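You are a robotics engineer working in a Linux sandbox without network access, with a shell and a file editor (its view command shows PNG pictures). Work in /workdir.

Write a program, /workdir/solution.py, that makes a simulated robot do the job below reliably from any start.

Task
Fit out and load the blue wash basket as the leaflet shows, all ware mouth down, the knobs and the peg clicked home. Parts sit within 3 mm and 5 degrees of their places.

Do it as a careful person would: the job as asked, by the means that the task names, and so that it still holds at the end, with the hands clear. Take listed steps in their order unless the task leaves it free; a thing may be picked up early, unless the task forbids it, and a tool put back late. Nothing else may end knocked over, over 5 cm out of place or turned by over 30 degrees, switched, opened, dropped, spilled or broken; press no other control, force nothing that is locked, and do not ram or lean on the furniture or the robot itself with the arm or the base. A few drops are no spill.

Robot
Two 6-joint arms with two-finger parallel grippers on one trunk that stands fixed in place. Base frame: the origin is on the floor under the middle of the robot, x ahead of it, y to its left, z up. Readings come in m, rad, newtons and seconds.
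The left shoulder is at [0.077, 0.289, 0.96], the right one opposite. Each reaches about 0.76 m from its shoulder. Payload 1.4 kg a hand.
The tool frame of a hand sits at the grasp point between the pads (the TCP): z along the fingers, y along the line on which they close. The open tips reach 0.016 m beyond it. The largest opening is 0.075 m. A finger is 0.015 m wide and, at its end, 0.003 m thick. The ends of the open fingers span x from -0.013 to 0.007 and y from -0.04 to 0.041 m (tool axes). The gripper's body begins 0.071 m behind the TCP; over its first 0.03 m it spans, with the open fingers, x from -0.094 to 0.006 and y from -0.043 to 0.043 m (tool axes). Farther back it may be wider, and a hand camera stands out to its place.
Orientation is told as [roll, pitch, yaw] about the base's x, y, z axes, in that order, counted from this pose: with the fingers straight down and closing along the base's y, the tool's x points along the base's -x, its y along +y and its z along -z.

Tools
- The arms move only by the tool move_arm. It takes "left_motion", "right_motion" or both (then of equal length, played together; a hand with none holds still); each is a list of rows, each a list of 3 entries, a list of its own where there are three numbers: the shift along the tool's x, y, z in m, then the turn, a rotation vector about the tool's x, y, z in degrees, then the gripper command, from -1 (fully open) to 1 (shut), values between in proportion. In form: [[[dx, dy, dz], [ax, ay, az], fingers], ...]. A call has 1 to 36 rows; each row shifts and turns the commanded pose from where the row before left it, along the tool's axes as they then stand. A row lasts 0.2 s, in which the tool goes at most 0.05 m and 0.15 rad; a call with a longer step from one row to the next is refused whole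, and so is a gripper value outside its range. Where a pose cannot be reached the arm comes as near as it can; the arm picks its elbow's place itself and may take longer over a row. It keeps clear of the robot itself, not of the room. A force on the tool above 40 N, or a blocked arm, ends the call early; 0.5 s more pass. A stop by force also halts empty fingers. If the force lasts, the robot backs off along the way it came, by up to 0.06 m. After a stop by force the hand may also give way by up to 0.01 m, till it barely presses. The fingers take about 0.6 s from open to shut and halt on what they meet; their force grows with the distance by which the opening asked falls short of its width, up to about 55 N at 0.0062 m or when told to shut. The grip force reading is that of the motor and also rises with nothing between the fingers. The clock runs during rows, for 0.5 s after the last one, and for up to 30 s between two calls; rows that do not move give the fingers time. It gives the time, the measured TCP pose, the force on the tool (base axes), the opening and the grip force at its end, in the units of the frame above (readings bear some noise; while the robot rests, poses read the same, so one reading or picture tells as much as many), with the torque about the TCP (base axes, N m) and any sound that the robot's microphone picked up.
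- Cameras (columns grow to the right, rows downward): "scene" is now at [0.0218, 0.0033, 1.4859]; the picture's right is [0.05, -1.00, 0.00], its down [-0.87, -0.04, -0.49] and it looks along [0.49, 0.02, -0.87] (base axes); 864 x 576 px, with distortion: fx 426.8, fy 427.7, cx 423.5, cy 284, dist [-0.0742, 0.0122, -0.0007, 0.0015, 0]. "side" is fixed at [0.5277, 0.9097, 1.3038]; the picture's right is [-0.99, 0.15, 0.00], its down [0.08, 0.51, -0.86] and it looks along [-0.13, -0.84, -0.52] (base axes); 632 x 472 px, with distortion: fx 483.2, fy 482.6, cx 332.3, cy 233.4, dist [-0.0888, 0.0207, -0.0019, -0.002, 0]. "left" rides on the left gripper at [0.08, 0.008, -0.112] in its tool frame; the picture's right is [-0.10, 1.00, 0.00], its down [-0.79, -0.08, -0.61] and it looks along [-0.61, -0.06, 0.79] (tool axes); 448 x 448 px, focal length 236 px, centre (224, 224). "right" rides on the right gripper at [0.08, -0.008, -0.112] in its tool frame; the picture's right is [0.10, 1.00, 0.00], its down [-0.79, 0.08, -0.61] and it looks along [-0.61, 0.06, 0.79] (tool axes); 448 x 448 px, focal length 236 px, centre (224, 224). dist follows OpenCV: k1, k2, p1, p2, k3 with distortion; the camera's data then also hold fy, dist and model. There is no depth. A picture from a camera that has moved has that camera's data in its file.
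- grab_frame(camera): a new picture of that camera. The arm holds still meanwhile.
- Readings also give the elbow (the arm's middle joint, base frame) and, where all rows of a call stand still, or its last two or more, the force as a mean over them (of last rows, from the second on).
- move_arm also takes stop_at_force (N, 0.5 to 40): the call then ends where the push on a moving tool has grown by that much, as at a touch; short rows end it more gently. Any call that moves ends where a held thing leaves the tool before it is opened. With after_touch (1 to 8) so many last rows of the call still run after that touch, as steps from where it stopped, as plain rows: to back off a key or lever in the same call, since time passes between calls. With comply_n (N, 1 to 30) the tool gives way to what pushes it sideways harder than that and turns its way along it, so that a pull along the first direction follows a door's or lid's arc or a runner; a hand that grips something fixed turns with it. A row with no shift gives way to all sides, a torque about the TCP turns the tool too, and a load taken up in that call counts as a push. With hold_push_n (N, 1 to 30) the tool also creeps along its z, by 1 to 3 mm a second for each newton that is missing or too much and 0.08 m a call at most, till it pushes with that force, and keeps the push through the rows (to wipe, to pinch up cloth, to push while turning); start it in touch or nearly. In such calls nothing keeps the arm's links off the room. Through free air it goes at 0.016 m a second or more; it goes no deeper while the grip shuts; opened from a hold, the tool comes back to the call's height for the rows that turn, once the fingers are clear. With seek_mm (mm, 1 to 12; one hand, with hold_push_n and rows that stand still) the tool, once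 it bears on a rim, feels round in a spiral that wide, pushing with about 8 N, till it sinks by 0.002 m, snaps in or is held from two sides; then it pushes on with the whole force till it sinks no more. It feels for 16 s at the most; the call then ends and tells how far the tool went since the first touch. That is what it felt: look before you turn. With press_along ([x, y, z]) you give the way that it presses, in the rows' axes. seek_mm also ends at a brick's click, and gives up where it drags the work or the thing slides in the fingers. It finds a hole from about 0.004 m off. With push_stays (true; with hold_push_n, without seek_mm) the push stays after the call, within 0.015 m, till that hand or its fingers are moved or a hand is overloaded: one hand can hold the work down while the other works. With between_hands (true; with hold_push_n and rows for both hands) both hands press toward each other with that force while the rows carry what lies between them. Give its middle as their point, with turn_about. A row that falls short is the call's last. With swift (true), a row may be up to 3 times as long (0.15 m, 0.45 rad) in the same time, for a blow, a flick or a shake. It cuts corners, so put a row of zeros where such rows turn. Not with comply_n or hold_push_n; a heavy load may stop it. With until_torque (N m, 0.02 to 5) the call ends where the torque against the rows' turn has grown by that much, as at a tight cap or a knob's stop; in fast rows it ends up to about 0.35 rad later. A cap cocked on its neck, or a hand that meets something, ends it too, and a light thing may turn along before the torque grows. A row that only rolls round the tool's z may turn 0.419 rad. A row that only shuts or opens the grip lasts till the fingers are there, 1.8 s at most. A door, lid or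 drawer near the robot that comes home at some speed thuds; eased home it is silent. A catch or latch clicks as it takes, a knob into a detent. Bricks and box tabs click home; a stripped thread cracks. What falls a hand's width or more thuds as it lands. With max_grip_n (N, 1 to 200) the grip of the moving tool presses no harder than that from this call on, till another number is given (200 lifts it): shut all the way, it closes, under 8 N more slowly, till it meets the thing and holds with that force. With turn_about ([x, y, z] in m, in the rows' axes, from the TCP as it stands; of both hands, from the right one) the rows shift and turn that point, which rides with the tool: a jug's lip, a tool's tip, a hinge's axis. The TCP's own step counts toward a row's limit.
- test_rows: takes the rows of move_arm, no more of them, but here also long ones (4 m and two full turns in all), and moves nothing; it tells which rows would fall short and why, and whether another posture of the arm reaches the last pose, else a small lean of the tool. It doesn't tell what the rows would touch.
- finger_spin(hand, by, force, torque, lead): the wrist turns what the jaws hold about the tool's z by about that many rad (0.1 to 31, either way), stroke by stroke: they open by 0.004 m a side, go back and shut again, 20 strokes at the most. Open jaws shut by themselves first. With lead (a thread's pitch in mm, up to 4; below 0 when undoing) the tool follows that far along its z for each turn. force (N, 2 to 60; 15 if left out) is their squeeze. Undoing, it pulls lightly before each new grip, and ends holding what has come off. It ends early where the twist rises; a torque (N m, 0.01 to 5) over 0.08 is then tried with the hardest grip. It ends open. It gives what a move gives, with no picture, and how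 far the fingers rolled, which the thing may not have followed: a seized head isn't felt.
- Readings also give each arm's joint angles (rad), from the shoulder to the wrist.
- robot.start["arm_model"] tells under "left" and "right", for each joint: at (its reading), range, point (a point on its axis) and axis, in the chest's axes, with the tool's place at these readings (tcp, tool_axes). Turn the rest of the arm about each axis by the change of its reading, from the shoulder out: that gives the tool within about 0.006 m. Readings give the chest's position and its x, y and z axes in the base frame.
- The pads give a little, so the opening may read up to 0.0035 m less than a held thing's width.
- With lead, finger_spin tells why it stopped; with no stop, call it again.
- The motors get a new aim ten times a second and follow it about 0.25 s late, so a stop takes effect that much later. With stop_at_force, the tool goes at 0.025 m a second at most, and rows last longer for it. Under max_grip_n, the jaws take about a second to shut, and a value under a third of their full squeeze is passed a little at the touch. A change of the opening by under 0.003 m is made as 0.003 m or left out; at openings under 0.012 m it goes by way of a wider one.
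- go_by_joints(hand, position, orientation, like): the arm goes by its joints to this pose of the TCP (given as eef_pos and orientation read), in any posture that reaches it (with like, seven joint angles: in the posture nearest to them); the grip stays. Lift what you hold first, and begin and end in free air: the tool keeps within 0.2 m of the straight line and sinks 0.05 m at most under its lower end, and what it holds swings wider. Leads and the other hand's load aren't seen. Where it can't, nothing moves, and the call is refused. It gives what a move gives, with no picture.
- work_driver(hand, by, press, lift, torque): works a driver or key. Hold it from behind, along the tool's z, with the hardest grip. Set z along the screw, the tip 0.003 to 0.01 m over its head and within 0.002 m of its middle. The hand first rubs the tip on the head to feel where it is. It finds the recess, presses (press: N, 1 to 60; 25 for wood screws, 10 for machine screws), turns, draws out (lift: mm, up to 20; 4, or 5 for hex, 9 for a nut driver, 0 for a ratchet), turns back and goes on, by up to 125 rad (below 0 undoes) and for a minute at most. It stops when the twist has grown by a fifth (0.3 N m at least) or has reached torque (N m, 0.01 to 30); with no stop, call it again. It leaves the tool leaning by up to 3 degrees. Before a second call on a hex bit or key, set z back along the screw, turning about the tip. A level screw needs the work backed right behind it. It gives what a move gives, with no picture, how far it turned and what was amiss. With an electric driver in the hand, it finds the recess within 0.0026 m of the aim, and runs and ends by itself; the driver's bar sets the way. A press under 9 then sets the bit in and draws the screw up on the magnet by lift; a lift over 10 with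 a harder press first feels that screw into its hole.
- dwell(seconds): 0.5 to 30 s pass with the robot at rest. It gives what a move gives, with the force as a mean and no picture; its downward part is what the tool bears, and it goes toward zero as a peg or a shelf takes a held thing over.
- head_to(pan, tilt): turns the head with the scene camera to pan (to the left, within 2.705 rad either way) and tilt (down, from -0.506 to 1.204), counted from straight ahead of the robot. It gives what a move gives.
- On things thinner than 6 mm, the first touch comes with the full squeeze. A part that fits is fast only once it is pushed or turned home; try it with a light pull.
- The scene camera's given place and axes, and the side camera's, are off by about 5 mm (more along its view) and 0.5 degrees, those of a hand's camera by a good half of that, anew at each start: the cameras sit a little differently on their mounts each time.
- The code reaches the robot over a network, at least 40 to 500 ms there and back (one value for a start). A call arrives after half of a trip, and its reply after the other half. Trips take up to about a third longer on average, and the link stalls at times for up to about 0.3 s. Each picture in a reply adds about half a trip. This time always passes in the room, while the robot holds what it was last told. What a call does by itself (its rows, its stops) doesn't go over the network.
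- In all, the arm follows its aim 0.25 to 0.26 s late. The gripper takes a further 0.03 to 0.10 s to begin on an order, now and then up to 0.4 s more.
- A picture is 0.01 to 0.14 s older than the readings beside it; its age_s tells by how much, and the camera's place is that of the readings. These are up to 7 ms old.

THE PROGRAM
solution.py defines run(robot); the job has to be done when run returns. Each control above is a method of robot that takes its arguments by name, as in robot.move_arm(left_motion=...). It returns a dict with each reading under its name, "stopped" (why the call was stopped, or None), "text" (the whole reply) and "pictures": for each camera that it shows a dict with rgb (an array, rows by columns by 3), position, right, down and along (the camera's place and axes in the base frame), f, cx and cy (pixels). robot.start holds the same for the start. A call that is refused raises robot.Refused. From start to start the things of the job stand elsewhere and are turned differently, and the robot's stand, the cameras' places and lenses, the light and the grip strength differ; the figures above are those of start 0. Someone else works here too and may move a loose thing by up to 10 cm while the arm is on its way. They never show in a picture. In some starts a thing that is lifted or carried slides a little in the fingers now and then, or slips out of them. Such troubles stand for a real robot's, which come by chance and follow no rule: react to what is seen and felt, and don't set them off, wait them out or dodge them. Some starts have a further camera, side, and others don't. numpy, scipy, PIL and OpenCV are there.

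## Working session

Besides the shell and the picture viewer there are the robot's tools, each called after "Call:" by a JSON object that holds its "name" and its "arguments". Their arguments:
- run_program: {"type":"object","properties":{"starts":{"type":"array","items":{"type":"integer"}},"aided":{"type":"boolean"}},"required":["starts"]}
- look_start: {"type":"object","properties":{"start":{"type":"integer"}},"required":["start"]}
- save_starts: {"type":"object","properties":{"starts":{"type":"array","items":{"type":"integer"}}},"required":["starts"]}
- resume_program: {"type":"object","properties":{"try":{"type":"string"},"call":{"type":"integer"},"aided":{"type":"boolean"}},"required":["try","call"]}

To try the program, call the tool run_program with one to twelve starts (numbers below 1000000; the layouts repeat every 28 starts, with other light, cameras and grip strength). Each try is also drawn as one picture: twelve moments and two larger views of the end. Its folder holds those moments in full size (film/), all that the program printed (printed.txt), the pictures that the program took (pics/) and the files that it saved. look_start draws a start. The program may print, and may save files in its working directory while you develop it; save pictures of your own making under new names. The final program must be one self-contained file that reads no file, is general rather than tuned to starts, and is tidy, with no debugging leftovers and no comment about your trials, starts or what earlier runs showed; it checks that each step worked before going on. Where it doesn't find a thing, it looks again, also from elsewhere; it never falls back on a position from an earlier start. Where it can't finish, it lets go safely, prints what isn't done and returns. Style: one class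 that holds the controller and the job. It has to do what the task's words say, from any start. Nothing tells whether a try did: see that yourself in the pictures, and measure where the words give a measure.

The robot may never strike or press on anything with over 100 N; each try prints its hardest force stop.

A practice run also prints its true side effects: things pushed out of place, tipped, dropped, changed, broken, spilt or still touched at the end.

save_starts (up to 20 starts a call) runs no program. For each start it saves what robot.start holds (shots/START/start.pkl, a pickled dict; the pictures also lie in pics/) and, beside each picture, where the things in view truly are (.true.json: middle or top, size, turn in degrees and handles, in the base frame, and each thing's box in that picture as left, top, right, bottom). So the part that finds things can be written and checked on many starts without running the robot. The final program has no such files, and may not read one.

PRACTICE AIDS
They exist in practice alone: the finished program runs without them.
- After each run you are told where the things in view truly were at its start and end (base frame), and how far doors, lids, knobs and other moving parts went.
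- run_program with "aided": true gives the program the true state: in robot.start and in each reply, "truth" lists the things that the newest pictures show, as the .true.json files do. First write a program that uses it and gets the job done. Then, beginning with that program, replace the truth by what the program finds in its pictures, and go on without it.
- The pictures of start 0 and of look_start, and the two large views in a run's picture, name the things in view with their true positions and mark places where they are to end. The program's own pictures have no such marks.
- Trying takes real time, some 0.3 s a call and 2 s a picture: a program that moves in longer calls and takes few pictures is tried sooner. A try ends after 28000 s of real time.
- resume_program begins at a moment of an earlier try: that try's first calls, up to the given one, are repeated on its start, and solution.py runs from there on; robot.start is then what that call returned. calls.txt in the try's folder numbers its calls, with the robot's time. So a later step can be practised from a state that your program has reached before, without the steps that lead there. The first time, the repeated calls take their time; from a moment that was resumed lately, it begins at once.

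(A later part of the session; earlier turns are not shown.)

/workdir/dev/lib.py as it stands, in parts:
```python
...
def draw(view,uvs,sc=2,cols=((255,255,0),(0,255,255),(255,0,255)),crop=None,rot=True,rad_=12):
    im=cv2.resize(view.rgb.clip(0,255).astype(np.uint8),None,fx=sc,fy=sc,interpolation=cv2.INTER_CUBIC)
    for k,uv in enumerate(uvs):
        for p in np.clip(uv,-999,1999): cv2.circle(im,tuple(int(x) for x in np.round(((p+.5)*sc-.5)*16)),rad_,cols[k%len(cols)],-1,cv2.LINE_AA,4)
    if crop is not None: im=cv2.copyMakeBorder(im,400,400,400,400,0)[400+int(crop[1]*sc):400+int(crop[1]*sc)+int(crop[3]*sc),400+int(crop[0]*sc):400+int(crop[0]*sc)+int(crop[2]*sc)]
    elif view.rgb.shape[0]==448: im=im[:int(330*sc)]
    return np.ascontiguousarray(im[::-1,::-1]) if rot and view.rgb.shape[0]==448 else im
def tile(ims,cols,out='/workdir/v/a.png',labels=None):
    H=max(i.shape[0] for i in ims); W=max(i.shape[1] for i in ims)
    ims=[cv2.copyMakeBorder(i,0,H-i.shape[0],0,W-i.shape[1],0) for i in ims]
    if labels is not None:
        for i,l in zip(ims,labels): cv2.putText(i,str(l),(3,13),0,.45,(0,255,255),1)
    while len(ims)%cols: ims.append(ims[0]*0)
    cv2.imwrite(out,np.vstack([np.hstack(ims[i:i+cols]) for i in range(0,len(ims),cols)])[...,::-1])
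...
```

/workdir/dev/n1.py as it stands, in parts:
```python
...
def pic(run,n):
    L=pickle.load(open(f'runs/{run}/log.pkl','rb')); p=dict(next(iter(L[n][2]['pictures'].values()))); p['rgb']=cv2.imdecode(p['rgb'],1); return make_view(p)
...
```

```bash
cd /workdir; cat src/i_*.py
```

```text
    # ------------------------------------------------------------ bringing the basket within reach

    def basket_room(self, poses):
        """For each pose of the basket, its gap from the trays and, less room for fingers, from the loose parts."""
        points = np.vstack([apply(B, BASKET_FOOT) for B in poses])
        loose = [(part.kind.form, part.T) for part in self.parts if part.frame == "table"]
        room = np.minimum(distance(points, self.trays), distance(points + 0.008 * UP, loose) - 0.012)
        return room.reshape(len(poses), -1).min(1)

    def basket_spot(self, turns, wish):
        """The place nearest to the wished one where the basket has room in each of those turns."""
        tray = self.trays[0][1][:3, 3]
        spots = [np.array([x, y, TABLE]) for x in np.arange(max(tray[0] - 0.127, 0.4), tray[0] - 0.01, 0.01)
                 for y in np.arange(tray[1] + 0.24, tray[1] + 0.37, 0.005)]
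        room = np.min([self.basket_room([pose(spot, rz(turn)) for spot in spots]) for turn in turns], axis=0)
        return spots[np.argmin(np.linalg.norm((spots - wish)[:, :2], axis=1) - 12 * np.minimum(room, 0.009))]

    def basket_route(self, goal):
        """Poses that lead the basket to the goal, by way of a place with room to turn if it needs one."""
        B = self.basket()
        route = level_path(B, goal)
        if self.basket_room(route).min() < min(0.004, self.basket_room([B, goal]).min() - 0.001):
            spot = self.basket_spot([yaw_of(T) for T in route[::2]], (B + goal)[:3, 3] / 2)
            stops = [B, pose(spot, B[:3, :3]), pose(spot, goal[:3, :3]), goal]
            route = [T for a, b in zip(stops, stops[1:]) for T in level_path(a, b)]
        return route

    def drag_basket(self, hand, route):
        """Takes the basket by the wall that leads farthest along the route, and slides it that far."""
        B, choices = self.basket(), []
        others = self.bounds + self.fixtures + self.things(*[part for part in self.parts if part.frame == "basket"])
        for G, opening in BASKET_GRASPS:
            if self.raised(hand, B @ G, HOVER, 0) is None or self.posture_cost(hand, B @ G) > 3:
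                continue
            costs = np.array([self.posture_cost(hand, T @ G) for T in route])
            costs[gaps(self.spheres(hand, [T @ G for T in route], opening), others) < 0.01] = np.inf
            n = np.argmax(np.r_[costs, np.inf] > 3)
            if n and gaps(self.spheres(hand, [B @ G], opening), self.obstacles())[0] > 0.003:
                choices.append((n - 0.3 * costs[:n].mean() + 1.5 * G[2, 0] - 20 * G[2, 3], n, G, opening))
        if not choices:
            return False
        _, n, G, opening = max(choices, key=lambda choice: choice[0])
        self.set_fingers(hand, opening)
        if not self.travel(hand, shifted(B @ G, HOVER * UP)) or not self.sight_basket(self.look(hand)):
            return self.find_basket_again(hand)
        if np.linalg.norm((self.basket() - B)[:3, 3]) > 0.01:
            return True
        self.glide(hand, shifted(self.basket() @ G, 0.025 * UP))
        if self.glide(hand, self.basket() @ G):
            self.set_fingers(hand, 0, max_grip_n=45)
            self.drive(hand, [self.joints(hand, shifted(T @ G, 0.001 * UP)) for T in route[:n]], free=False)
            self.move_basket_estimate(self.tool(hand) @ inv(G))
            self.relax(hand)
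            self.set_fingers(hand, opening)
        self.back_off(hand)
        return (self.sight_basket(self.look_at(hand, self.basket()[:3, 3] + 0.02 * UP, 0.25))
                or self.find_basket_again(hand))

    def arrange_basket(self):
        """Slides the basket to where both hands reach all of it, its socket toward the robot."""
        goal = pose(self.basket_spot([-np.pi / 2], np.array([0.25, 0, TABLE])), rz(-np.pi / 2))
        for _ in range(7):
            off = to_vector(inv(goal) @ self.basket())
            if np.linalg.norm(off[:2]) < 0.012 and abs(off[5]) < rad(6):
                return True
            if not any(self.drag_basket(hand, self.basket_route(goal)) for hand in SIDE if self.arms[hand].looks):
                break
        return False

    # ------------------------------------------------------------ picking and placing

    def relax(self, hand):
        """Takes the push off whatever the hand bears on."""
        arm = self.arms[hand]
        self.send(hand, [forward(hand, arm.q + arm.lag.mean(0))] * 2)

    def back_off(self, hand, height=HOVER):
        top = self.raised(hand, self.tool(hand), height)
        if top is None or not self.glide(hand, top, free=False):
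            self.send(hand, [shifted(self.read_pose(hand), height * share * UP) for share in (0.3, 0.6, 1, 1)])

    def approach(self, move):
        """Brings the open hand over the part and measures it from there. Tells whether it lies as planned."""
        hand, part, planned = move.hand, move.part, self.pose_of(move.part)
        for attempt in range(3):
            before = self.pose_of(part)
            top = self.raised(hand, before @ move.grip, HOVER)
            if top is None or not (self.glide if attempt else self.travel)(hand, top):
                return False
            view = self.look(hand)
            if part.frame == "basket" and not self.sight_basket(view):
                self.find_basket_again(hand)
                return False
            if not self.sight_part(view, part, doubt([0.002, 0.002, 0.0005], [0.002, 0.002, 0.01], before)):
                part.examined = False
                return False
            if np.linalg.norm((self.pose_of(part) - before)[:3, 3]) < 0.005:
                break
        return np.linalg.norm((self.pose_of(part) - planned)[:3, 3]) < 0.02

    def pick(self, move):
        """Takes the part up. Tells whether the hand holds it."""
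        hand, part, opening = move.hand, move.part, move.width + move.part.kind.leeway + 0.002
        self.set_fingers(hand, opening)
        if not self.approach(move):
            return False
        move.origin = self.pose_of(part)
        goal = move.origin @ move.grip
        reached = self.settle(hand, shifted(goal, 0.022 * UP), PAD[None], 0.0012) and self.glide(hand, goal, 0.008)
        if reached:
            self.set_fingers(hand, 0, max_grip_n=part.kind.squeeze)
        if not (reached and -0.008 < self.opening(hand) - move.width < 0.005):
            self.set_fingers(hand, opening)
            self.back_off(hand)
            part.examined = False
            return False
        self.set_pose(part, move.origin, hand)
        part.T[1, 3], part.place, part.clicked, part.width = inv(move.grip)[1, 3], None, False, self.opening(hand)
        part.covariance = part.covariance + doubt([0.001, 0.0007, 0.001], 0.03 if part.kind.round else 0.004, part.T)
        self.back_off(hand)
        return self.check_hold(hand, self.look(hand))

    def check_hold(self, hand, view):
        """Measures how the part sits in the fingers now. If it is gone, it is forgotten and the hand opens."""
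        part = self.held(hand)
        gripped = self.opening(hand) > part.width - 0.004
        seen = gripped and self.sight_part(view, part, doubt(0.0003, 0.008 if part.kind.round else 0.002, part.T))
        if seen or gripped and part.width > 0.005:
            return True
        self.parts.remove(part)
        self.set_fingers(hand, 0.03)
        return False

    def observe(self, move, aside=True):
        """Measures the part in the hand and the basket, by the hand's own camera and from aside by the other's."""
        hand, part = move.hand, move.part
        view = self.look(hand)
        if not self.check_hold(hand, view):
            return False
        if move.target.frame == "table":
            return True
        if not self.sight_basket(view):
            return False
        second = aside and self.watch(OTHER[hand], part)
        if second and self.sight_part(second, part, doubt([0.0012, 0.0003, 0.0015], [0.003, 0.02, 0.003], part.T)):
            self.sight_part(view, part, doubt(0.0003, 0.002))
        return True

    def goal(self, move, height, aside=(0, 0)):
        """The tool's pose that holds the part so high above its target."""
        return shifted(self.pose_of(move.target) @ move.spin @ inv(move.part.T), [*aside, height])

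    def offsets(self, move):
        """How far the feet of the held part are from where they are to rest."""
        feet = move.part.kind.feet
        return apply(self.pose_of(move.part), feet) - apply(self.pose_of(move.target) @ move.spin, feet)

    def line_up(self, move, height, within, aside=(0, 0)):
        return self.settle(move.hand, self.goal(move, height, aside), apply(move.part.T, move.part.kind.feet), within)

    def carry(self, move, height):
        """Brings the held part over its target, and again if it or the basket is then seen to have shifted."""
        hand, part, target = move.hand, move.part, move.target
        for _ in range(3):
            cost, move.spin = self.holds(hand, part, self.pose_of(target), [(inv(part.T), move.width)], True)[0]
            if cost == np.inf or not self.travel(hand, self.goal(move, height)):
                return False
            before = self.goal(move, height)
            if self.observe(move):
                change = to_vector(inv(before) @ self.goal(move, height))
                if np.linalg.norm(change[:3]) < 0.012 and np.linalg.norm(change[3:]) < rad(5):
                    return True
            elif not (self.held(hand) and self.find_basket_again(hand)):
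                return False
        return False

    def lower_ware(self, move):
        """Lets a cup down into its cell and sets it on the middle of it."""
        hand, entry = move.hand, move.part.kind.entry
        if not (self.line_up(move, entry + 0.004, 0.002) and self.glide(hand, self.goal(move, 0.009), 0.008, free=False)
                and self.observe(move) and self.offsets(move)[0, 2] < 0.02):
            return False
        for _ in range(4):
            self.line_up(move, 0.005, 0.0012)
            self.glide(hand, self.goal(move, -0.001), 0.004, free=False)
            if np.linalg.norm(self.offsets(move)[0, :2]) < 0.0011:
                break
        return True

    def thread(self, move):
        """Feels the part into its guides, into its socket or onto its studs, and takes it home."""
        hand, kind = move.hand, move.part.kind
        for attempt, aside in enumerate(POKES):
            if attempt % 3 == 0 and not (self.line_up(move, kind.entry + 0.007, 0.0015) and self.observe(move)):
                return False
            if not (self.line_up(move, kind.entry + 0.004, 0.0008, aside)
                    and self.glide(hand, self.goal(move, kind.entry - 0.01, aside), 0.004, free=False)
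                    and self.observe(move)):
                return False
            if self.offsets(move)[:, 2].max() < kind.entry - 0.004 and self.take_home(move):
                return True
            self.glide(hand, self.goal(move, kind.entry + 0.009, aside), free=False)
        return False

    def take_home(self, move):
        """Lets a threaded part down to its seat; a peg or knob is pushed till it clicks."""
        hand, part, clicks = move.hand, move.part, self.clicks
        if part.kind not in PUSH_FITS:
            self.glide(hand, self.goal(move, -0.006), 0.006, free=False)
            return self.offsets(move)[:, 2].max() < 0.008
        seat, force = shifted(self.tool(hand), -self.offsets(move)[0, 2] * UP), 0
        for most in (22, 29, 36):
            pushed = self.push(hand, seat, part.T[:3, 3], np.linspace(force, most, 7)[1:])
            part.clicked, force = self.clicks > clicks, most
            if part.clicked or not pushed or self.reply[hand + "_wrist_force"][2] > 32:
                break
        self.push(hand, self.tool(hand), part.T[:3, 3], [force / 2, 3])
        if part.clicked:
            return True
        return (self.observe(move) and self.offsets(move)[0, 2] < part.kind.entry - 0.006
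                and np.linalg.norm(self.offsets(move)[0, :2]) < 0.003)

    def put(self, move):
        """Carries the held part to its target, seats it there and lets go."""
        kind = move.part.kind
        if not self.carry(move, 0.016 + (kind.entry if move.target.frame == "basket" else 0.008)):
            return False
        if kind in WARE and move.target.frame == "basket":
            seated = self.lower_ware(move)
        elif move.target.place is not None:
            seated = self.thread(move)
        else:
            seated = self.line_up(move, 0.012, 0.002) and self.glide(move.hand, self.goal(move, -0.002), 0.005, free=False)
        if seated:
            self.let_go(move.hand, move.width)
        elif self.held(move.hand):
            self.back_off(move.hand)
        return seated

    def set_aside(self, move):
        """Sets the held part down at a free place, or where it was taken from, when it cannot go to its target."""
        hand, part = move.hand, move.part
        places = [(self.holds(hand, part, T, [(inv(part.T), move.width)], True)[0][0], T)
                  for T in self.stages(part) + [move.origin]]
        for _, T in sorted(places, key=lambda place: place[0])[:3]:
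            move.target = self.stage_at(T)
            if not self.held(hand) or self.put(move):
                break
        part.examined = False

    def let_go(self, hand, width):
        part = self.held(hand)
        self.relax(hand)
        self.set_pose(part, self.pose_of(part))
        self.set_fingers(hand, width + part.kind.leeway)
        self.back_off(hand)

    def check_place(self, part, target, hand):
        """Measures where a part that was let go has come to rest, and tells whether that is its place."""
        kind, wanted, view = part.kind, target.T, self.look(hand)
        if kind.round:
            part.T = pose([*part.T[:2, 3], wanted[2, 3]], wanted[:3, :3])
        else:
            part.T = min((wanted @ spin for spin in kind.spins), key=lambda T: np.linalg.norm(T - part.T))
        if kind in WARE or target.place is None:
            part.covariance = doubt([0.002, 0.002, 0.0004], 0.01)
        else:
            part.covariance = doubt([0.0002 if kind in DIVIDERS else 0.0007, 0.0007, 0.003], [0.01, 0.03, 0.01])
        views = [view]
        if target.frame == "basket":
            views = [view] * self.sight_basket(view) + [self.watch(OTHER[hand], part)]
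        if not any([view and self.sight_part(view, part, doubt([0.0001, 0.0003, 0.0003], 0.002)) for view in views[::-1]]):
            part.examined = part.clicked
            part.T = wanted if part.clicked else part.T
        shift, turn = misplacement(kind, part.T, wanted)
        allowed = 0.006 if part.clicked else 0.0015 if kind in PUSH_FITS else 0.0022
        part.place = target.place if part.examined and shift < allowed and (part.clicked or turn < rad(3.5)) else None
        return part.place is not None

    # ------------------------------------------------------------ the job

    def open_places(self, kind):
        """The empty places for that kind, the farthest from the right hand first."""
        places = [T for T in kind.places if not any(part.place is T for part in self.parts)]
        return sorted(places, key=lambda T: -np.linalg.norm((self.basket() @ T)[:2, 3] - [0.06, -0.3]))

    def fit_one(self, kind):
        """One move toward filling the next open place of that kind. Tells whether it is worth going on."""
        if len(self.of_kind(kind)) < len(kind.places):
            self.search(kind)
        for part in self.of_kind(kind):
            if not part.examined and not self.examine(part):
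                return True
        loose, place = [part for part in self.of_kind(kind) if part.place is None], self.open_places(kind)[0]
        near = [part for part in loose if np.linalg.norm((self.pose_of(part) - self.basket() @ place)[:2, 3]) < 0.025]
        move = loose and self.plan(near or loose, place)
        if loose and not move and self.arrange_basket():
            move = self.plan(near or loose, place)
        if not move:
            return False
        move.part.tried.append(move.way)
        if self.pick(move):
            move.part.stagings += move.target.place is None
            if self.put(move):
                self.check_place(move.part, move.target, move.hand)
            elif self.held(move.hand):
                self.set_aside(move)
        return not self.held(move.hand)

    def do_step(self, kind):
        for _ in range(3 * len(kind.places) + 4):
            if not self.open_places(kind) or not self.fit_one(kind):
                break
        return not self.open_places(kind)

    def prepare(self):
        if not (self.survey() and self.calibrate("left")):
            return False
        self.arrange_basket()
        return self.calibrate("right")

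    def run(self):
        if self.prepare():
            for kind in STEPS:
                if not self.do_step(kind):
                    break
        for hand in SIDE:
            self.park(hand)
        for kind in STEPS:
            if self.open_places(kind):
                print(f"Not done: {len(self.open_places(kind))} x {kind.name}")


def run(robot):
    BasketLoader(robot).run()
```

```bash
cd /workdir; ls runs | tail -30; ls runs/014_start59 | head -20; ls runs/014_start59/film; cat dev/show.sh; cat dev/ov.py; cat dev/lib.py; cat dev/n1.py; ls dev; ls shots | wc -l
```

```text
003_start1
004_start1
005_start1
006_start1
007_start1
008_start13
008_start14
008_start2
008_start21
008_start3
008_start7
009_start2
009_start7
010_start2
011_start2
012_start2
013_start29
013_start30
013_start31
013_start32
013_start36
013_start37
014_start57
014_start58
014_start59
014_start60
014_start64
014_start65
015_start58
calls.txt
dbg.txt
film
film.png
log.pkl
o0044_Pr.jpg
o0049_Pr.jpg
o0051_Pr.jpg
o0062_Pl.jpg
o0062_Pr.jpg
o0066_Pl.jpg
o0079_Pl.jpg
o0095_Pl.jpg
o0108_Pl.jpg
o0121_Pl.jpg
o0127_Pl.jpg
o0129_Pl.jpg
o0132_Pr.jpg
o0134_Pl.jpg
o0135_Pr.jpg
00_0s.png
01_93s.png
02_170s.png
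03_365s.png
04_701s.png
05_1041s.png
06_1278s.png
07_1754s.png
08_2315s.png
09_2788s.png
10_2879s.png
11_2898s.png
#!/bin/bash
# show.sh run [from to [v]]
f=/workdir/runs/$1/dbg.txt
if [ -n "$4" ]; then awk -F'|' -v a=$2 -v b=$3 '$1>=a && $1<=b' $f | grep -v "${5:-zzzz}" | sed 's/  */ /g; s/\[ /[/g; s/ \]/]/g' | cut -c1-120
else awk -F'|' -v a=${2:-0} -v b=${3:-99999} '$1>=a && $1<=b' $f | grep -v '   g \|   B \|   P \|   W \|   O \|calibr\|survey\|^[0-9|]*    [kgp]\|pick True\|put True' | sed 's/ax\[  0   0 100\]//g; s/  */ /g; s/\[ /[/g; s/ \]/]/g; s/|[0-9]*//; s/ divider//; s/ t[0-9]*$//' | cut -c1-110; fi
import sys,glob,cv2,numpy as np
run,cols,sc=sys.argv[1],int(sys.argv[2]),float(sys.argv[3]); ims=[]
for n in sys.argv[4:]:
    n,*crop=n.split(':'); run,n=n.split('/') if '/' in n else (run,n); tag=n.lstrip('0123456789'); n=int(n[:len(n)-len(tag)])
    f=sorted(glob.glob(f'/workdir/runs/{run}/o{n:04d}_{tag}*.jpg'))[::-1]; im=cv2.imread(f[0])
    if crop: x,y,w,h=map(int,crop[0].split(',')); im=im[y:y+h,x:x+w]
    im=cv2.resize(im,None,fx=sc,fy=sc,interpolation=cv2.INTER_AREA); cv2.putText(im,str(n),(3,14),0,.5,(0,255,255),1); ims.append(im)
H=max(i.shape[0] for i in ims); W=max(i.shape[1] for i in ims); ims=[cv2.copyMakeBorder(i,0,H-i.shape[0],0,W-i.shape[1],0) for i in ims]
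while len(ims)%cols: ims.append(ims[0]*0)
cv2.imwrite('/workdir/v/a.png',np.vstack([np.hstack(ims[i:i+cols]) for i in range(0,len(ims),cols)]))
import glob,pickle,os,sys,time
_f='/workdir/dev/_all%d.py'%(os.getpid()%4); _s=''.join(open(f).read() for f in sorted(glob.glob('/workdir/src/[a-z]_*.py'))); open(_f,'w').write(_s); exec(compile(_s,_f,'exec'),globals())
np.set_printoptions(precision=4,suppress=True,linewidth=200)
def Rof(o): return Rotation.from_euler('xyz',o).as_matrix()@FINGERS_DOWN
def tool(r,h): return pose(r[h+'_eef_pos'],Rof(r[h+'_orientation']))
def draw(view,uvs,sc=2,cols=((255,255,0),(0,255,255),(255,0,255)),crop=None,rot=True,rad_=12):
    im=cv2.resize(view.rgb.clip(0,255).astype(np.uint8),None,fx=sc,fy=sc,interpolation=cv2.INTER_CUBIC)
    for k,uv in enumerate(uvs):
        for p in np.clip(uv,-999,1999): cv2.circle(im,tuple(int(x) for x in np.round(((p+.5)*sc-.5)*16)),rad_,cols[k%len(cols)],-1,cv2.LINE_AA,4)
    if crop is not None: im=cv2.copyMakeBorder(im,400,400,400,400,0)[400+int(crop[1]*sc):400+int(crop[1]*sc)+int(crop[3]*sc),400+int(crop[0]*sc):400+int(crop[0]*sc)+int(crop[2]*sc)]
    elif view.rgb.shape[0]==448: im=im[:int(330*sc)]
    return np.ascontiguousarray(im[::-1,::-1]) if rot and view.rgb.shape[0]==448 else im
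def tile(ims,cols,out='/workdir/v/a.png',labels=None):
    H=max(i.shape[0] for i in ims); W=max(i.shape[1] for i in ims)
    ims=[cv2.copyMakeBorder(i,0,H-i.shape[0],0,W-i.shape[1],0) for i in ims]
    if labels is not None:
        for i,l in zip(ims,labels): cv2.putText(i,str(l),(3,13),0,.45,(0,255,255),1)
    while len(ims)%cols: ims.append(ims[0]*0)
    cv2.imwrite(out,np.vstack([np.hstack(ims[i:i+cols]) for i in range(0,len(ims),cols)])[...,::-1])
def loadviews():
    D=pickle.load(open('/workdir/dev/views.pkl','rb'))
    for s in D:
        for v in D[s][0]: v.rgb=v.rgb.astype(np.float32)
    return D
def truths(th,name): return [pose(t['centre'],rz(rad(t['yaw']))) for t in th if t['name']==name]
def ruled(v,T,ex,ey,a,b,res,o=(0,0,0),step=.01):
    A,B=np.meshgrid(np.arange(a[0],a[1],res),np.arange(b[1],b[0],-res)); P=np.array(o)+A[...,None]*np.array(ex)+B[...,None]*np.array(ey)
    uv=project(v,T,P).astype(np.float32); im=(255*(cv2.remap(v.rgb,uv[...,0],uv[...,1],cv2.INTER_CUBIC).clip(0,255)/255)**.7).astype(np.uint8)
    for x in np.arange(np.ceil(a[0]/step)*step,a[1],step):
        for y in np.arange(np.ceil(b[0]/step)*step,b[1],step):
            cv2.circle(im,(int(round((x-a[0])/res)),int(round((b[1]-y)/res))),1 if abs(x)>1e-6 and abs(y)>1e-6 else 2,(0,255,255),-1)
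    return im
exec(open('/workdir/dev/lib.py').read())
from scipy.optimize import minimize
def pic(run,n):
    L=pickle.load(open(f'runs/{run}/log.pkl','rb')); p=dict(next(iter(L[n][2]['pictures'].values()))); p['rgb']=cv2.imdecode(p['rgb'],1); return make_view(p)
if __name__=='__main__':
  ims=[]
  for run,n,uv in (('014_start58',64,(221,190)),('014_start58',71,(221,200)),('014_start58',74,(221,200)),('014_start65',101,(221,195))):
    v=pic(run,n); c=v.rgb[uv[1]-36:uv[1]+36,uv[0]-24:uv[0]+26][::-1,::-1]; im=(255*(cv2.resize(c,None,fx=6,fy=6,interpolation=cv2.INTER_CUBIC).clip(0,255)/255)**.6).astype(np.uint8)
    for y in range(0,im.shape[0],30):
        for x in range(0,im.shape[1],30): cv2.circle(im,(x,y),1,(0,255,255),-1)
    ims.append(im)
  tile(ims,4)
Cs.pkl
Cs2.pkl
_all0.py
_all1.py
_all2.py
_all3.py
_opt.py
base.py
c1.py
c2.py
c3.py
c4.py
cal.pkl
ed.py
f1.py
f2.py
f3.py
h1.py
k1.py
k2.py
k3.py
lay.py
lib.py
m1.py
m2.py
m3.py
m4.py
m5.py
m6.py
m7.py
m8.py
n1.py
ov.py
p1.py
p2.py
p3.py
p4.py
rp.py
s1.py
s2.py
s3.py
show.sh
t1.py
t2.py
t3.py
t4.py
t5.py
t6.py
t7.py
tail.py
v1.py
v2.py
v3.py
v4.py
v5.py
views.pkl
vis0.py
32
```

View /workdir/start0/pics/000_scene.png

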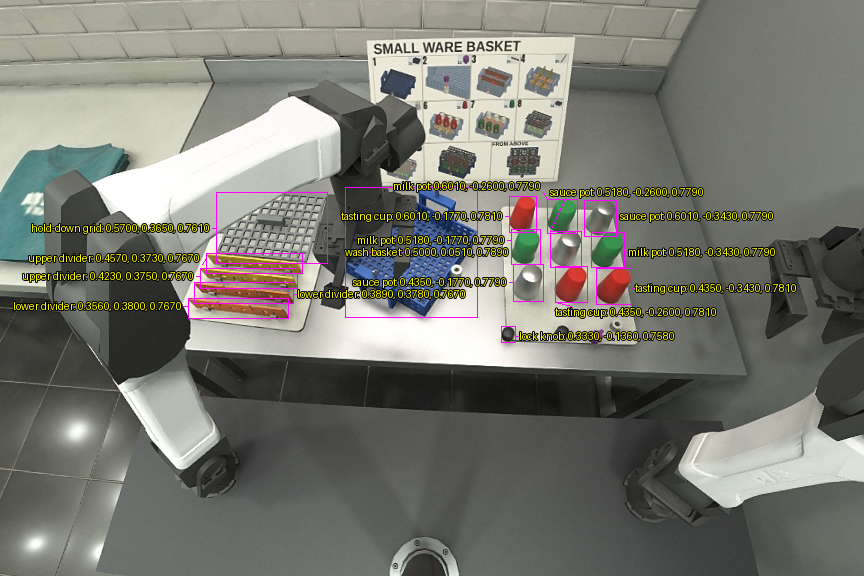

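```bash
cd /workdir; dev/show.sh 014_start59 | head -150
```

```text
26 drag True 23 [502 19 740] -88 goal [498 11 740] 
41 examine peg True [412 -347 751] ax[-97 24 11] 
41 PLAN peg [412 -347 751] ax[-97 24 11] right tilt -75 w20 cost 18 -> stage [462 52 758] ax[-87 -50 0]
62 CHECK peg False [0.8 3. 1.3] turn 0.4
62 PLAN peg [465 51 759] ax[-86 -51 0] left tilt 56 w20 cost 12 -> place [391 15 796]
71 pick False open 33.0 F 0
76 examine peg True [464 52 763] ax[-90 -37 24] 
76 PLAN peg [464 52 763] ax[-90 -37 24] left tilt 40 w20 cost 12 -> place [389 14 796]
87 pick False open 33.0 F 0
92 examine peg True [466 51 765] ax[-88 -40 24] 
92 PLAN peg [466 51 765] ax[-88 -40 24] left tilt 43 w20 cost 11 -> place [390 13 796]
100 pick False open 32.8 F 0
105 examine peg True [467 51 764] ax[-88 -41 24] 
105 PLAN peg [467 51 764] ax[-88 -41 24] left tilt 52 w20 cost 10 -> place [395 8 796]
113 pick False open 33.0 F 0
118 examine peg True [469 48 766] ax[-7 34 94] 
118 PLAN peg [469 48 766] ax[-7 34 94] left tilt -10 w20 cost 2 -> place [395 8 796]
169 put False
179 set_aside True
184 examine peg True [471 48 763] ax[-6 -13 99] 
184 PLAN peg [471 48 763] ax[-6 -13 99] left tilt -0 w20 cost 2 -> place [384 8 796]
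187 pick False open 34.8 F 0
187 STEP peg False
187 PLAN lower [455 339 767] left tilt 18 w3 cost 3 -> place [528 17 766]
201 put False
209 set_aside True
214 examine lower True [451 341 767] 
214 PLAN lower [451 341 767] left tilt 25 w3 cost 3 -> place [541 16 766]
233 put False
237 search lower True ['[490 340 767] ', '[546 15 767] ax[1 0 100]']
241 examine lower True [541 -2 767] 
241 PLAN lower [541 -2 767] left tilt 31 w3 cost 4 -> place [541 16 766]
278 CHECK lower True [0.1 -0.2 1.6] turn 2.3
278 PLAN lower [490 340 767] left tilt 25 w3 cost 7 -> place [476 12 766]
315 put False
319 search lower True ['[491 16 767] ax[1 0 100]']
323 examine lower True [481 13 773] ax[7 -18 98] 
323 PLAN lower [481 13 773] ax[7 -18 98] right tilt 10 w3 cost 2 -> place [477 12 766]
389 put False
399 set_aside True
404 examine lower True [482 21 779] ax[9 -19 98] 
404 PLAN lower [482 21 779] ax[9 -19 98] right tilt 18 w3 cost 3 -> place [474 13 766]
565 put False
573 set_aside True
579 examine lower True [477 -3 781] ax[8 -19 98] 
579 PLAN lower [477 -3 781] ax[8 -19 98] right tilt 25 w3 cost 4 -> place [473 11 766]
588 pick False open 29.6 F 0
591 search lower True ['[494 17 749] ax[99 14 0]']
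596 examine lower True [491 24 754] ax[96 22 19] 
596 PLAN None
596 PLAN None
596 STEP lower False
596 PLAN None
596 PLAN None
596 STEP upper False
596 PLAN sauce pot [625 -259 779] right tilt 40 w42 cost 4 -> place [566 83 778]
632 CHECK sauce pot True [-0.2 -0.2 0.4] turn 0.3
632 PLAN sauce pot [541 -175 779] right tilt 31 w42 cost 3 -> place [571 17 778]
665 CHECK sauce pot True [0.9 -1. 0.6] turn 0.2
665 PLAN sauce pot [709 -344 779] right tilt 43 w42 cost 5 -> place [575 -48 778]
694 CHECK sauce pot True [-0.1 -0.4 -0.1] turn 0.2
694 STEP sauce pot True
694 PLAN tasting cup [540 -258 781] right tilt 31 w39 cost 3 -> place [502 78 780]
722 CHECK tasting cup True [-1.3 0.7 -0.7] turn 0.6
722 PLAN tasting cup [540 -342 781] right tilt 25 w39 cost 1 -> place [506 13 780]
742 put False
749 set_aside True
754 examine tasting cup True [522 -229 781] 
754 PLAN tasting cup [522 -229 781] right tilt 18 w39 cost 1 -> place [506 13 780]
765 put False
772 set_aside True
777 examine tasting cup True [561 -209 781] 
777 PLAN tasting cup [561 -209 781] right tilt 31 w39 cost 2 -> place [506 13 780]
796 put False
804 set_aside True
809 examine tasting cup True [525 -228 781] 
809 PLAN tasting cup [525 -228 781] right tilt 36 w39 cost 3 -> place [505 13 780]
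827 put False
834 set_aside True
839 examine tasting cup True [521 -231 781] 
839 PLAN tasting cup [521 -231 781] right tilt -10 w39 cost 3 -> place [506 13 780]
885 CHECK tasting cup False [4.5 1.5 0.1] turn 0.5
885 PLAN tasting cup [506 9 781] ax[0 -1 100] left tilt 18 w39 cost 1 -> place [504 13 780]
924 CHECK tasting cup True [-0.4 1.8 -0.3] turn 0.5
924 PLAN tasting cup [709 -176 781] right tilt 46 w39 cost 6 -> place [511 -52 780]
932 pick False open 54.0 F 0
932 PLAN tasting cup [681 -195 781] ax[0 1 100] right tilt 36 w39 cost 5 -> place [511 -52 780]
976 CHECK tasting cup False [-3.7 9.7 1.2] turn 0.8
976 PLAN tasting cup [519 -48 782] ax[0 1 100] right tilt 18 w39 cost 3 -> place [510 -52 780]
1003 CHECK tasting cup False [-0.2 8.9 1.7] turn 0.3
1003 PLAN tasting cup [519 -50 782] ax[1 0 100] left tilt 25 w39 cost 4 -> place [510 -51 780]
1013 STOP stopped in row 9 (left hand): the held thing left the tool; the commanded pose is now the measured o
1013 SOUND heard: thud
1013 put False
1016 put False
1016 set_aside True
1019 search tasting cup True ['[512 -31 771] ax[100 6 0]']
1024 examine tasting cup True [502 -30 781] 
1024 PLAN tasting cup [502 -30 781] right tilt 18 w39 cost 2 -> place [510 -52 780]
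1073 CHECK tasting cup False [-1.9 9.2 0.6] turn 0.3
1073 PLAN tasting cup [519 -49 781] left tilt 25 w39 cost 4 -> place [510 -51 780]
1110 CHECK tasting cup False [3.2 9.2 0.7] turn 0.4
1110 STEP tasting cup False
1110 PLAN milk pot [625 -344 778] right tilt 25 w44 cost 2 -> place [437 73 778]
1157 CHECK milk pot True [-1.3 -0.1 1.6] turn 0.3
1157 PLAN milk pot [626 -175 778] right tilt 25 w44 cost 2 -> place [441 9 778]
1197 CHECK milk pot False [-3.9 3.4 1.8] turn 0.6
1197 PLAN milk pot [445 13 780] ax[-1 0 100] left tilt 10 w44 cost 0 -> place [441 9 778]
1222 CHECK milk pot False [1.8 -3.5 1.4] turn 0.9
1222 PLAN milk pot [437 8 779] ax[0 -2 100] right tilt 10 w44 cost 0 -> place [441 10 778]
1250 CHECK milk pot False [-2.2 4.4 2.2] turn 0.7
1250 PLAN milk pot [446 11 780] ax[1 1 100] right tilt 18 w44 cost 1 -> place [441 8 778]
1293 CHECK milk pot False [-3.3 7.2 0.9] turn 0.2
1293 PLAN milk pot [448 12 779] left tilt 18 w44 cost 1 -> place [441 9 778]
1326 CHECK milk pot False [4.6 -4. 0.3] turn 0.1
1326 PLAN milk pot [437 4 778] left tilt -0 w44 cost 1 -> place [441 9 778]
1355 CHECK milk pot False [1.9 2.8 0.5] turn 0.3
1355 PLAN milk pot [442 8 778] right tilt -0 w44 cost 2 -> place [440 10 778]
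1401 CHECK milk pot False [-3.5 8.8 0.8] turn 0.8
1401 PLAN milk pot [450 13 779] ax[1 0 100] left tilt 25 w44 cost 2 -> place [441 9 778]
1433 CHECK milk pot False [5. -4.7 2.2] turn 0.7
1433 PLAN milk pot [437 4 780] ax[0 -1 100] left tilt -10 w44 cost 2 -> place [442 9 778]
1460 CHECK milk pot False [1.8 -4.2 1.5] turn 0.8
1460 PLAN milk pot [436 7 780] ax[0 -1 100] right tilt 31 w44 cost 3 -> place [440 9 778]
1496 CHECK milk pot False [-4.3 3.7 0.8] turn 0.2
1496 PLAN milk pot [445 14 779] left tilt 31 w44 cost 3 -> place [441 9 778]
1522 CHECK milk pot False [1.7 -3.7 2.5] turn 0.5
1522 PLAN milk pot [438 7 781] ax[0 -1 100] left tilt 10 w44 cost 3 -> place [442 9 778]
1546 CHECK milk pot False [0.6 3. 2.4] turn 0.1
1546 STEP milk pot False
1546 PLAN grid [686 414 761] left tilt 40 w60 cost 5 -> place [506 13 832]
1576 put False
1586 set_aside True
1591 examine grid True [687 421 761] 
1591 PLAN grid [687 421 761] left tilt 36 w60 cost 6 -> place [506 13 832]
1613 put False
1613 put False
1613 set_aside False
1613 STEP grid False
```

```bash
cd /workdir; dev/show.sh 014_start57 | head -90
```

```text
26 drag True 45 [441 8 740] -37 goal [412 -1 740] 
37 drag True 14 [417 8 740] -88 goal [412 -1 740] 
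52 examine peg False [377 -393 772] 
61 search peg True ['[301 -435 765] ax[-2 11 99]']
65 examine peg True [299 -431 773] 
65 PLAN peg [299 -431 773] right tilt -0 w20 cost 2 -> place [308 9 796]
89 SOUND heard: snap
96 CHECK peg True [0.3 0.7 -0.8] turn 0.8
96 STEP peg True
96 PLAN lower [369 319 767] left tilt -0 w3 cost 1 -> place [452 13 766]
123 put False
130 set_aside True
135 examine lower True [365 328 767] 
135 PLAN lower [365 328 767] left tilt 18 w3 cost 2 -> place [520 54 766]
165 CHECK lower True [-0. 0.1 -0.9] turn 1.4
165 PLAN lower [403 318 767] left tilt -0 w3 cost 1 -> place [454 52 766]
202 CHECK lower True [-0.1 -1.3 0.6] turn 1.0
202 STEP lower True
202 PLAN upper [438 318 767] left tilt -0 w3 cost 2 -> place [485 85 766]
236 CHECK upper True [0.2 0. -0.1] turn 1.3
236 PLAN upper [472 317 767] left tilt 10 w3 cost 4 -> place [487 21 766]
269 CHECK upper True [0.5 -0. 0.] turn 1.0
269 STEP upper True
269 PLAN sauce pot [458 -230 779] left tilt 46 w42 cost 6 -> place [551 120 778]
319 CHECK sauce pot False [-13.4 23.5 0.] turn 0.0
324 examine sauce pot True [713 132 763] ax[87 44 21] 
324 PLAN sauce pot [538 -316 779] right tilt 25 w42 cost 5 -> stage [381 -100 771]
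327 pick False open 58.2 F 0
332 examine sauce pot True [589 -319 773] ax[-11 -3 -99] 
332 PLAN None
338 STOP stopped in row 5 (left hand): the arm was blocked (forearm on something outside); the commanded pose 
346 drag True 8 [531 40 740] -83 goal [412 -1 740] 
357 drag True 11 [422 5 740] -88 goal [412 -1 740] 
357 PLAN sauce pot [620 -402 779] right tilt 46 w42 cost 6 -> place [485 72 778]
360 pick False open 57.6 F 0
365 examine sauce pot False [620 -402 779] 
370 search sauce pot True ['[589 -319 773] ax[-11 -3 -99]', '[713 132 763] ax[87 44 21]', '[499 75 766] ax[-44
379 examine sauce pot True [492 86 779] 
379 PLAN sauce pot [492 86 779] left tilt 10 w42 cost 2 -> place [485 72 778]
388 STOP stopped in row 5 (left hand): the held thing left the tool; the commanded pose is now the measured on
388 put False
391 put False
391 set_aside True
397 search sauce pot True ['[589 -319 773] ax[-11 -3 -99]', '[713 132 763] ax[87 44 21]', '[569 -103 766] ax[-
398 STOP stopped in row 5 (right hand): the force on the tool passed its limit at 40 N (the readings are from 
401 examine sauce pot False [569 -103 766] ax[-15 99 0] 
404 search sauce pot True ['[589 -319 773] ax[-11 -3 -99]', '[713 132 763] ax[87 44 21]', '[538 -316 780] ']
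408 examine sauce pot False [538 -316 780] 
411 search sauce pot True ['[589 -319 773] ax[-11 -3 -99]', '[713 132 763] ax[87 44 21]', '[609 -378 774] ax[2
415 examine sauce pot False [609 -378 774] ax[26 97 0] 
418 search sauce pot True ['[589 -319 773] ax[-11 -3 -99]', '[713 132 763] ax[87 44 21]', '[621 213 774] ax[14
423 examine sauce pot True [615 253 772] ax[15 -98 -9] 
423 PLAN None
423 PLAN None
423 STEP sauce pot False
423 PLAN tasting cup [454 -312 781] right tilt 36 w39 cost 3 -> place [419 70 780]
426 pick False open 54.7 F 0
431 examine tasting cup False [454 -312 781] 
435 search tasting cup True ['[452 -396 781] ', '[625 -235 781] ', '[454 -313 781] ']
439 examine tasting cup False [454 -313 781] 
442 search tasting cup True ['[452 -396 781] ', '[625 -235 781] ', '[443 -418 780] ax[0 0 -100]']
446 examine tasting cup False [443 -418 780] ax[0 0 -100] 
455 search tasting cup True ['[452 -396 781] ', '[625 -235 781] ', '[378 -351 781] ax[0 1 100]']
459 examine tasting cup True [378 -352 781] 
459 PLAN tasting cup [452 -396 781] right tilt 36 w39 cost 3 -> place [419 70 780]
462 pick False open 56.0 F 0
467 examine tasting cup False [452 -396 781] 
472 search tasting cup True ['[625 -235 781] ', '[378 -352 781] ', '[457 -426 769] ax[72 -69 0]']
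476 examine tasting cup False [457 -426 769] ax[72 -69 0] 
481 search tasting cup True ['[625 -235 781] ', '[378 -352 781] ', '[452 -312 775] ax[83 -56 0]']
485 examine tasting cup False [452 -312 775] ax[83 -56 0] 
494 search tasting cup True ['[625 -235 781] ', '[378 -352 781] ', '[375 -459 775] ax[2 0 100]']
498 examine tasting cup True [371 -458 779] ax[1 1 100] 
498 PLAN tasting cup [371 -458 779] ax[1 1 100] right tilt 36 w39 cost 3 -> place [419 70 780]
506 pick False open 56.6 F 0
511 examine tasting cup True [371 -457 780] ax[1 1 100] 
511 PLAN tasting cup [378 -352 781] right tilt 36 w39 cost 3 -> place [419 70 780]
519 pick False open 54.7 F 0
524 examine tasting cup True [378 -352 781] 
524 PLAN tasting cup [371 -457 780] ax[1 1 100] right tilt 31 w39 cost 3 -> place [419 70 780]
532 pick False open 55.0 F 0
537 examine tasting cup True [371 -457 780] ax[1 1 100] 
537 PLAN tasting cup [378 -352 781] right tilt 31 w39 cost 3 -> place [419 70 780]
545 pick False open 55.0 F 0
550 examine tasting cup True [378 -352 781] 
550 PLAN tasting cup [371 -457 780] ax[1 1 100] right tilt 40 w39 cost 4 -> place [419 70 780]
558 pick False open 55.0 F 0
558 STEP tasting cup False
558 PLAN milk pot [537 -400 778] right tilt 25 w44 cost 3 -> place [354 68 778]
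561 pick False open 60.2 F 0
```

```bash
cd /workdir; dev/show.sh 014_start59 1546 1613 v | head -70; echo; dev/show.sh 014_start59 722 765 v | head -60
```

```text
1546|2733 W r True 0.56 0.71 n143
1546|2733 P r milk basket True 0.80 n35 s0.7 [6.9 4.8 0.2][-0.1 -0. -0.2]
1546|2733 P l milk basket True 0.72 n106 s1.0 [-3.8 -4.8 2.2][0.2 0.2 0.7]
1546|2733 CHECK milk pot False [0.6 3. 2.4] turn 0.1
1546|2733 STEP milk pot False
1546|2733 PLAN grid [686 414 761] ax[0 0 100] left tilt 40 w60 cost 5 -> place [506 13 832] ax[0 0 100] t0
1549|2742 P l grid table True 0.82 n493 s0.2 [-0.2 3.6 0.4][0.5 0.2 0.4]
1550|2744 g True [1.1 0.1 2.2][0.2 -0.3 -0.] z55.2 [-0.1 0.5 -0.2]
1551|2746 g True [1.3 -0.1 1.4][0.1 0.1 -0.1] z32.4 [-1. 0.1 0.4]
1553|2749 g True [-2.7 -0.5 -7.6][-0.3 1.4 0.] z73.8 [-0.8 -0.2 -0.3]
1554|2749 P l grid left True 0.79 n408 s0.3 [-1. -0.3 0.1][0.1 0.1 -0.1]
1554|2749 pick True open 59.6 F 44
1556|2756 P l grid left True 0.84 n434 s0.3 [-0. -0. -0.][-0. 0. 0.]
1556|2756 B l False 0.11 0.00 n7 [-0. 0. 0.][-0. 0. 0.]
1556|2756 O False [[-7.3, 0.3, 27.1], [-5.1, 0.4, 28.9]]
1562|2776 B l True 0.56 0.71 n45 [0.3 -1.1 0.6][-0. -0. 0.]
1564|2781 P l grid left True 0.84 n437 s0.3 [-0.1 -0. -0.][-0. -0. -0.]
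1564|2781 B l False 0.13 0.00 n9 [-0. -0. -0.][-0. 0. 0.]
1564|2781 O False [[-4.8, 1.8, 29.1], [-4.0, 1.8, 30.9]]
1569|2796 B l True 0.55 0.69 n43 [0. -0.4 0.4][-0.1 0. 0.1]
1571|2801 P l grid left True 0.83 n430 s0.3 [-0. -0. -0.][0. -0. 0.]
1571|2801 B l False 0.07 0.00 n4 [-0. -0. 0.][0. -0. -0.]
1571|2801 O False [[-4.5, 0.1, 30.5], [-3.0, 0.2, 32.2]]
1576|2816 B l True 0.48 0.62 n36 [-0.2 -0.9 0.4][-0. -0. 0.1]
1576|2816 put False
1578|2823 P l grid left True 0.79 n413 s0.4 [1.3 0.3 -2.3][0.3 -2.2 -0.]
1578|2823 O True [[2.0, 1.4, 20.4], [2.6, 1.6, 18.7]]
1579|2825 g True [-2.4 0.6 -5.][0.1 1.3 0.2] z40.7 [-0.4 0.7 -1.1]
1580|2826 g True [-1.4 -1.5 -4.1][-0.3 0.9 -0.2] z41.6 [1.7 -0.2 -0.5]
1581|2827 g True [-2.7 -0.1 -6.4][-0. 1.2 0.1] z39.3 [0.7 0.7 -0.5]
1582|2828 g True [-2.8 -0.2 -7.8][-0.3 1. -0.] z37.9 [1.7 0.1 -1.8]
1583|2830 g True [0.6 1.1 1.8][0. 0.2 0.1] z33.5 [-0.9 -1.4 2.2]
1586|2834 g True [3.4 0.6 3.3][0. -0.3 -0.] z89.5 [0.2 0. -0.3]
1586|2834 put True
1586|2834 set_aside True
1591|2843 examine grid True [687 421 761] ax[0 0 100] 
1591|2843 PLAN grid [687 421 761] ax[0 0 100] left tilt 36 w60 cost 6 -> place [506 13 832] ax[0 0 100] t0
1594|2854 P l grid table True 0.81 n502 s0.2 [0.8 -1. 0.8][0.5 0.1 0.1]
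1595|2856 g True [-0.9 -1.5 -1.7][0. 0.2 -0.2] z52.0 [-2.1 -0.2 -0.7]
1596|2858 g True [1.5 -0.6 0.5][0. 0.1 -0.] z54.2 [-1.7 -0.1 0.7]
1597|2859 g True [1.4 -0.4 -1.3][-0.1 -0.2 -0.] z52.5 [2.6 0.2 -1.]
1598|2860 g True [-0.5 0.7 1.6][0.1 0.2 -0.] z55.4 [0.7 -0.2 0.5]
1599|2862 g True [2.5 1.1 1.7][0. -0. -0.] z33.4 [-0.2 0.4 0.5]
1601|2865 g True [-2.1 -0.6 -7.3][-0.3 1. -0.] z76.0 [-0.8 -0.1 -2.]
1602|2865 P l grid left True 0.76 n406 s0.3 [-1.2 -0.4 -0.8][0. 0.1 -0.1]
1602|2865 pick True open 59.6 F 45
1604|2871 P l grid left True 0.87 n463 s0.3 [0. -0. -0.][-0. 0.1 -0.]
1604|2871 B l False 0.23 0.00 n9 [0. 0. 0.][0. 0. -0.]
1604|2871 O False [[-5.4, 0.4, 29.6], [-4.1, 0.4, 30.1]]
1609|2887 B l False 0.59 0.69 n28 [0. -0. -0.][-0. 0. 0.]
1613|2891 put False
1613|2891 put False
1613|2891 set_aside False
1613|2891 STEP grid False

722|1365 W l True 0.38 0.40 n76
722|1365 P l tasti basket True 0.85 n25 s-0.2 [0.5 0.5 -0.3][-0. -0.1 -0.]
722|1365 P r tasti basket True 0.72 n62 s0.5 [-0.5 -0.2 -0.4][-0.4 -0.3 0.1]
722|1365 CHECK tasting cup True [-1.3 0.7 -0.7] turn 0.6
722|1365 PLAN tasting cup [540 -342 781] ax[0 0 100] right tilt 25 w39 cost 1 -> place [506 13 780] ax[0 0 100] t2
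725|1372 P r tasti table True 0.90 n114 s0.4 [-4.5 1.5 -0.1][-0.1 -0. -0.2]
726|1374 g True [1.3 -0.7 -1.4][0.2 0.2 -0.1] z88.4 [-0.1 -0.7 0.]
727|1375 g True [1.5 -0.1 -0.2][-0.1 -0.2 -0.] z89.7 [1.9 -1.1 -0.2]
728|1376 g True [-0.8 1.3 0.5][0.1 0.2 0.2] z90.4 [2.8 0. -0.7]
729|1378 g True [-0.7 -0.9 -0.5][0.2 0.2 -0.1] z89.3 [0. 0.1 0.2]
730|1379 g True [-0.4 -0.2 -1.6][0.2 0.1 -0.2] z66.2 [0. 1. 0.4]
732|1383 g True [-0.6 0.1 0.5][-0.1 -0.1 -0.] z115.0 [-0.6 0.7 0.]
733|1383 P r tasti right True 0.83 n86 s0.6 [0.5 -0.4 -1.2][-0.4 -1.1 -0.4]
733|1383 pick True open 40.4 F 12
735|1389 P r tasti right True 0.66 n70 s0.8 [-0.9 -0.8 -0.][-0.7 0.8 -0.3]
735|1389 B r True 0.49 0.75 n240 [-1. 1.5 -1.1][0.1 0.2 0.]
737|1392 W l True 0.39 0.42 n85
737|1392 P l tasti right True 0.91 n52 s0.2 [3.4 2.5 -4.9][-0.9 1. 0.1]
737|1392 P r tasti right True 0.64 n68 s1.0 [-0.8 0.1 -0.4][-0.1 0.6 0.2]
737|1392 O True [[-2.6, 3.1, 49.3]]
738|1394 g True [-1.8 0.6 1.][0. -0. 0.2] z113.3 [1.2 1.5 0.8]
739|1396 g True [6.2 2.3 10.9][1.3 -1.7 -0.1] z90.2 [0.2 0.4 2.7]
740|1396 P r tasti right True 0.67 n73 s0.6 [-1.4 -1.3 1.1][-2.6 3.5 0.]
740|1396 B r True 0.43 0.64 n189 [1.4 -1.3 1.5][-0.1 -0.1 -0.]
741|1396 W l True 0.35 0.38 n75
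741|1396 P l tasti right True 0.70 n30 s0.0 [1.3 0.9 -1.][0.1 -0.1 0.]
741|1396 P r tasti right True 0.72 n78 s0.6 [-0.8 -0.6 1.1][-2.1 2.1 -0.1]
741|1396 O True [[4.8, -2.0, 22.9]]
742|1400 g True [-1.3 -1. -0.4][-0.2 0.2 0.1] z141.1 [0.4 0.2 -1.1]
742|1400 put False
744|1408 P r tasti right True 0.80 n88 s0.8 [0.2 0. 0.1][-0.4 0.8 -0.1]
744|1408 O True [[-1.5, -0.6, 22.3]]
745|1409 g True [-0.9 -0.1 -2.2][-0.1 0.4 0.] z78.0 [-1. -0.2 0.4]
746|1411 g True [1.4 -0.5 1.5][0.1 -0.1 -0.] z67.7 [0.1 0.1 1.]
749|1415 g True [1.5 0.1 1.3][0.1 -0.5 -0.] z118.8 [-0.4 0.2 0.3]
749|1415 put True
749|1415 set_aside True
754|1426 examine tasting cup True [522 -229 781] ax[0 0 100] 
754|1426 PLAN tasting cup [522 -229 781] ax[0 0 100] right tilt 18 w39 cost 1 -> place [506 13 780] ax[0 0 100] t3
757|1436 P r tasti table True 0.95 n112 s0.3 [-0.3 0.2 0.1][-0.1 -0.1 -0.]
758|1438 g True [0.2 -1.4 -0.2][-0.3 -0.1 -0.2] z90.3 [-0.4 -0.5 -0.1]
759|1439 g True [-1.2 -0.7 -0.4][-0.1 0.3 -0.1] z90.1 [-1.7 0. -0.3]
760|1440 g True [1.6 1.3 0.3][0. -0.2 0.3] z90.7 [-0.5 -1.4 0.]
761|1441 g True [-1.4 0.5 -1.][-0. 0.2 0.2] z89.5 [0. 0.6 0.2]
762|1443 g True [0.9 -1.1 -0.][-0. -0.1 -0.3] z68.4 [0.6 0.8 0.6]
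764|1447 g True [-0.6 -0.2 -2.][-0. 0.3 -0.1] z114.1 [-0.1 -0.3 -0.2]
765|1447 P r tasti right True 0.79 n83 s0.7 [-0.4 -0.5 -0.7][-0.2 -2.4 -0.2]
765|1447 pick True open 40.0 F 13
765|1447 put False
```

```bash
cd /workdir; cat > dev/n2.py <<'E'
exec(open('/workdir/dev/n1.py').read().split("if __name__")[0])
ims=[]
for n in (1554,1556,1604,1562):
    v=pic('014_start59',n); ims.append(draw(v,[],1.4))
tile(ims,2)
E
OMP_NUM_THREADS=1 python3 dev/n2.py
```

```text
(no output)
```

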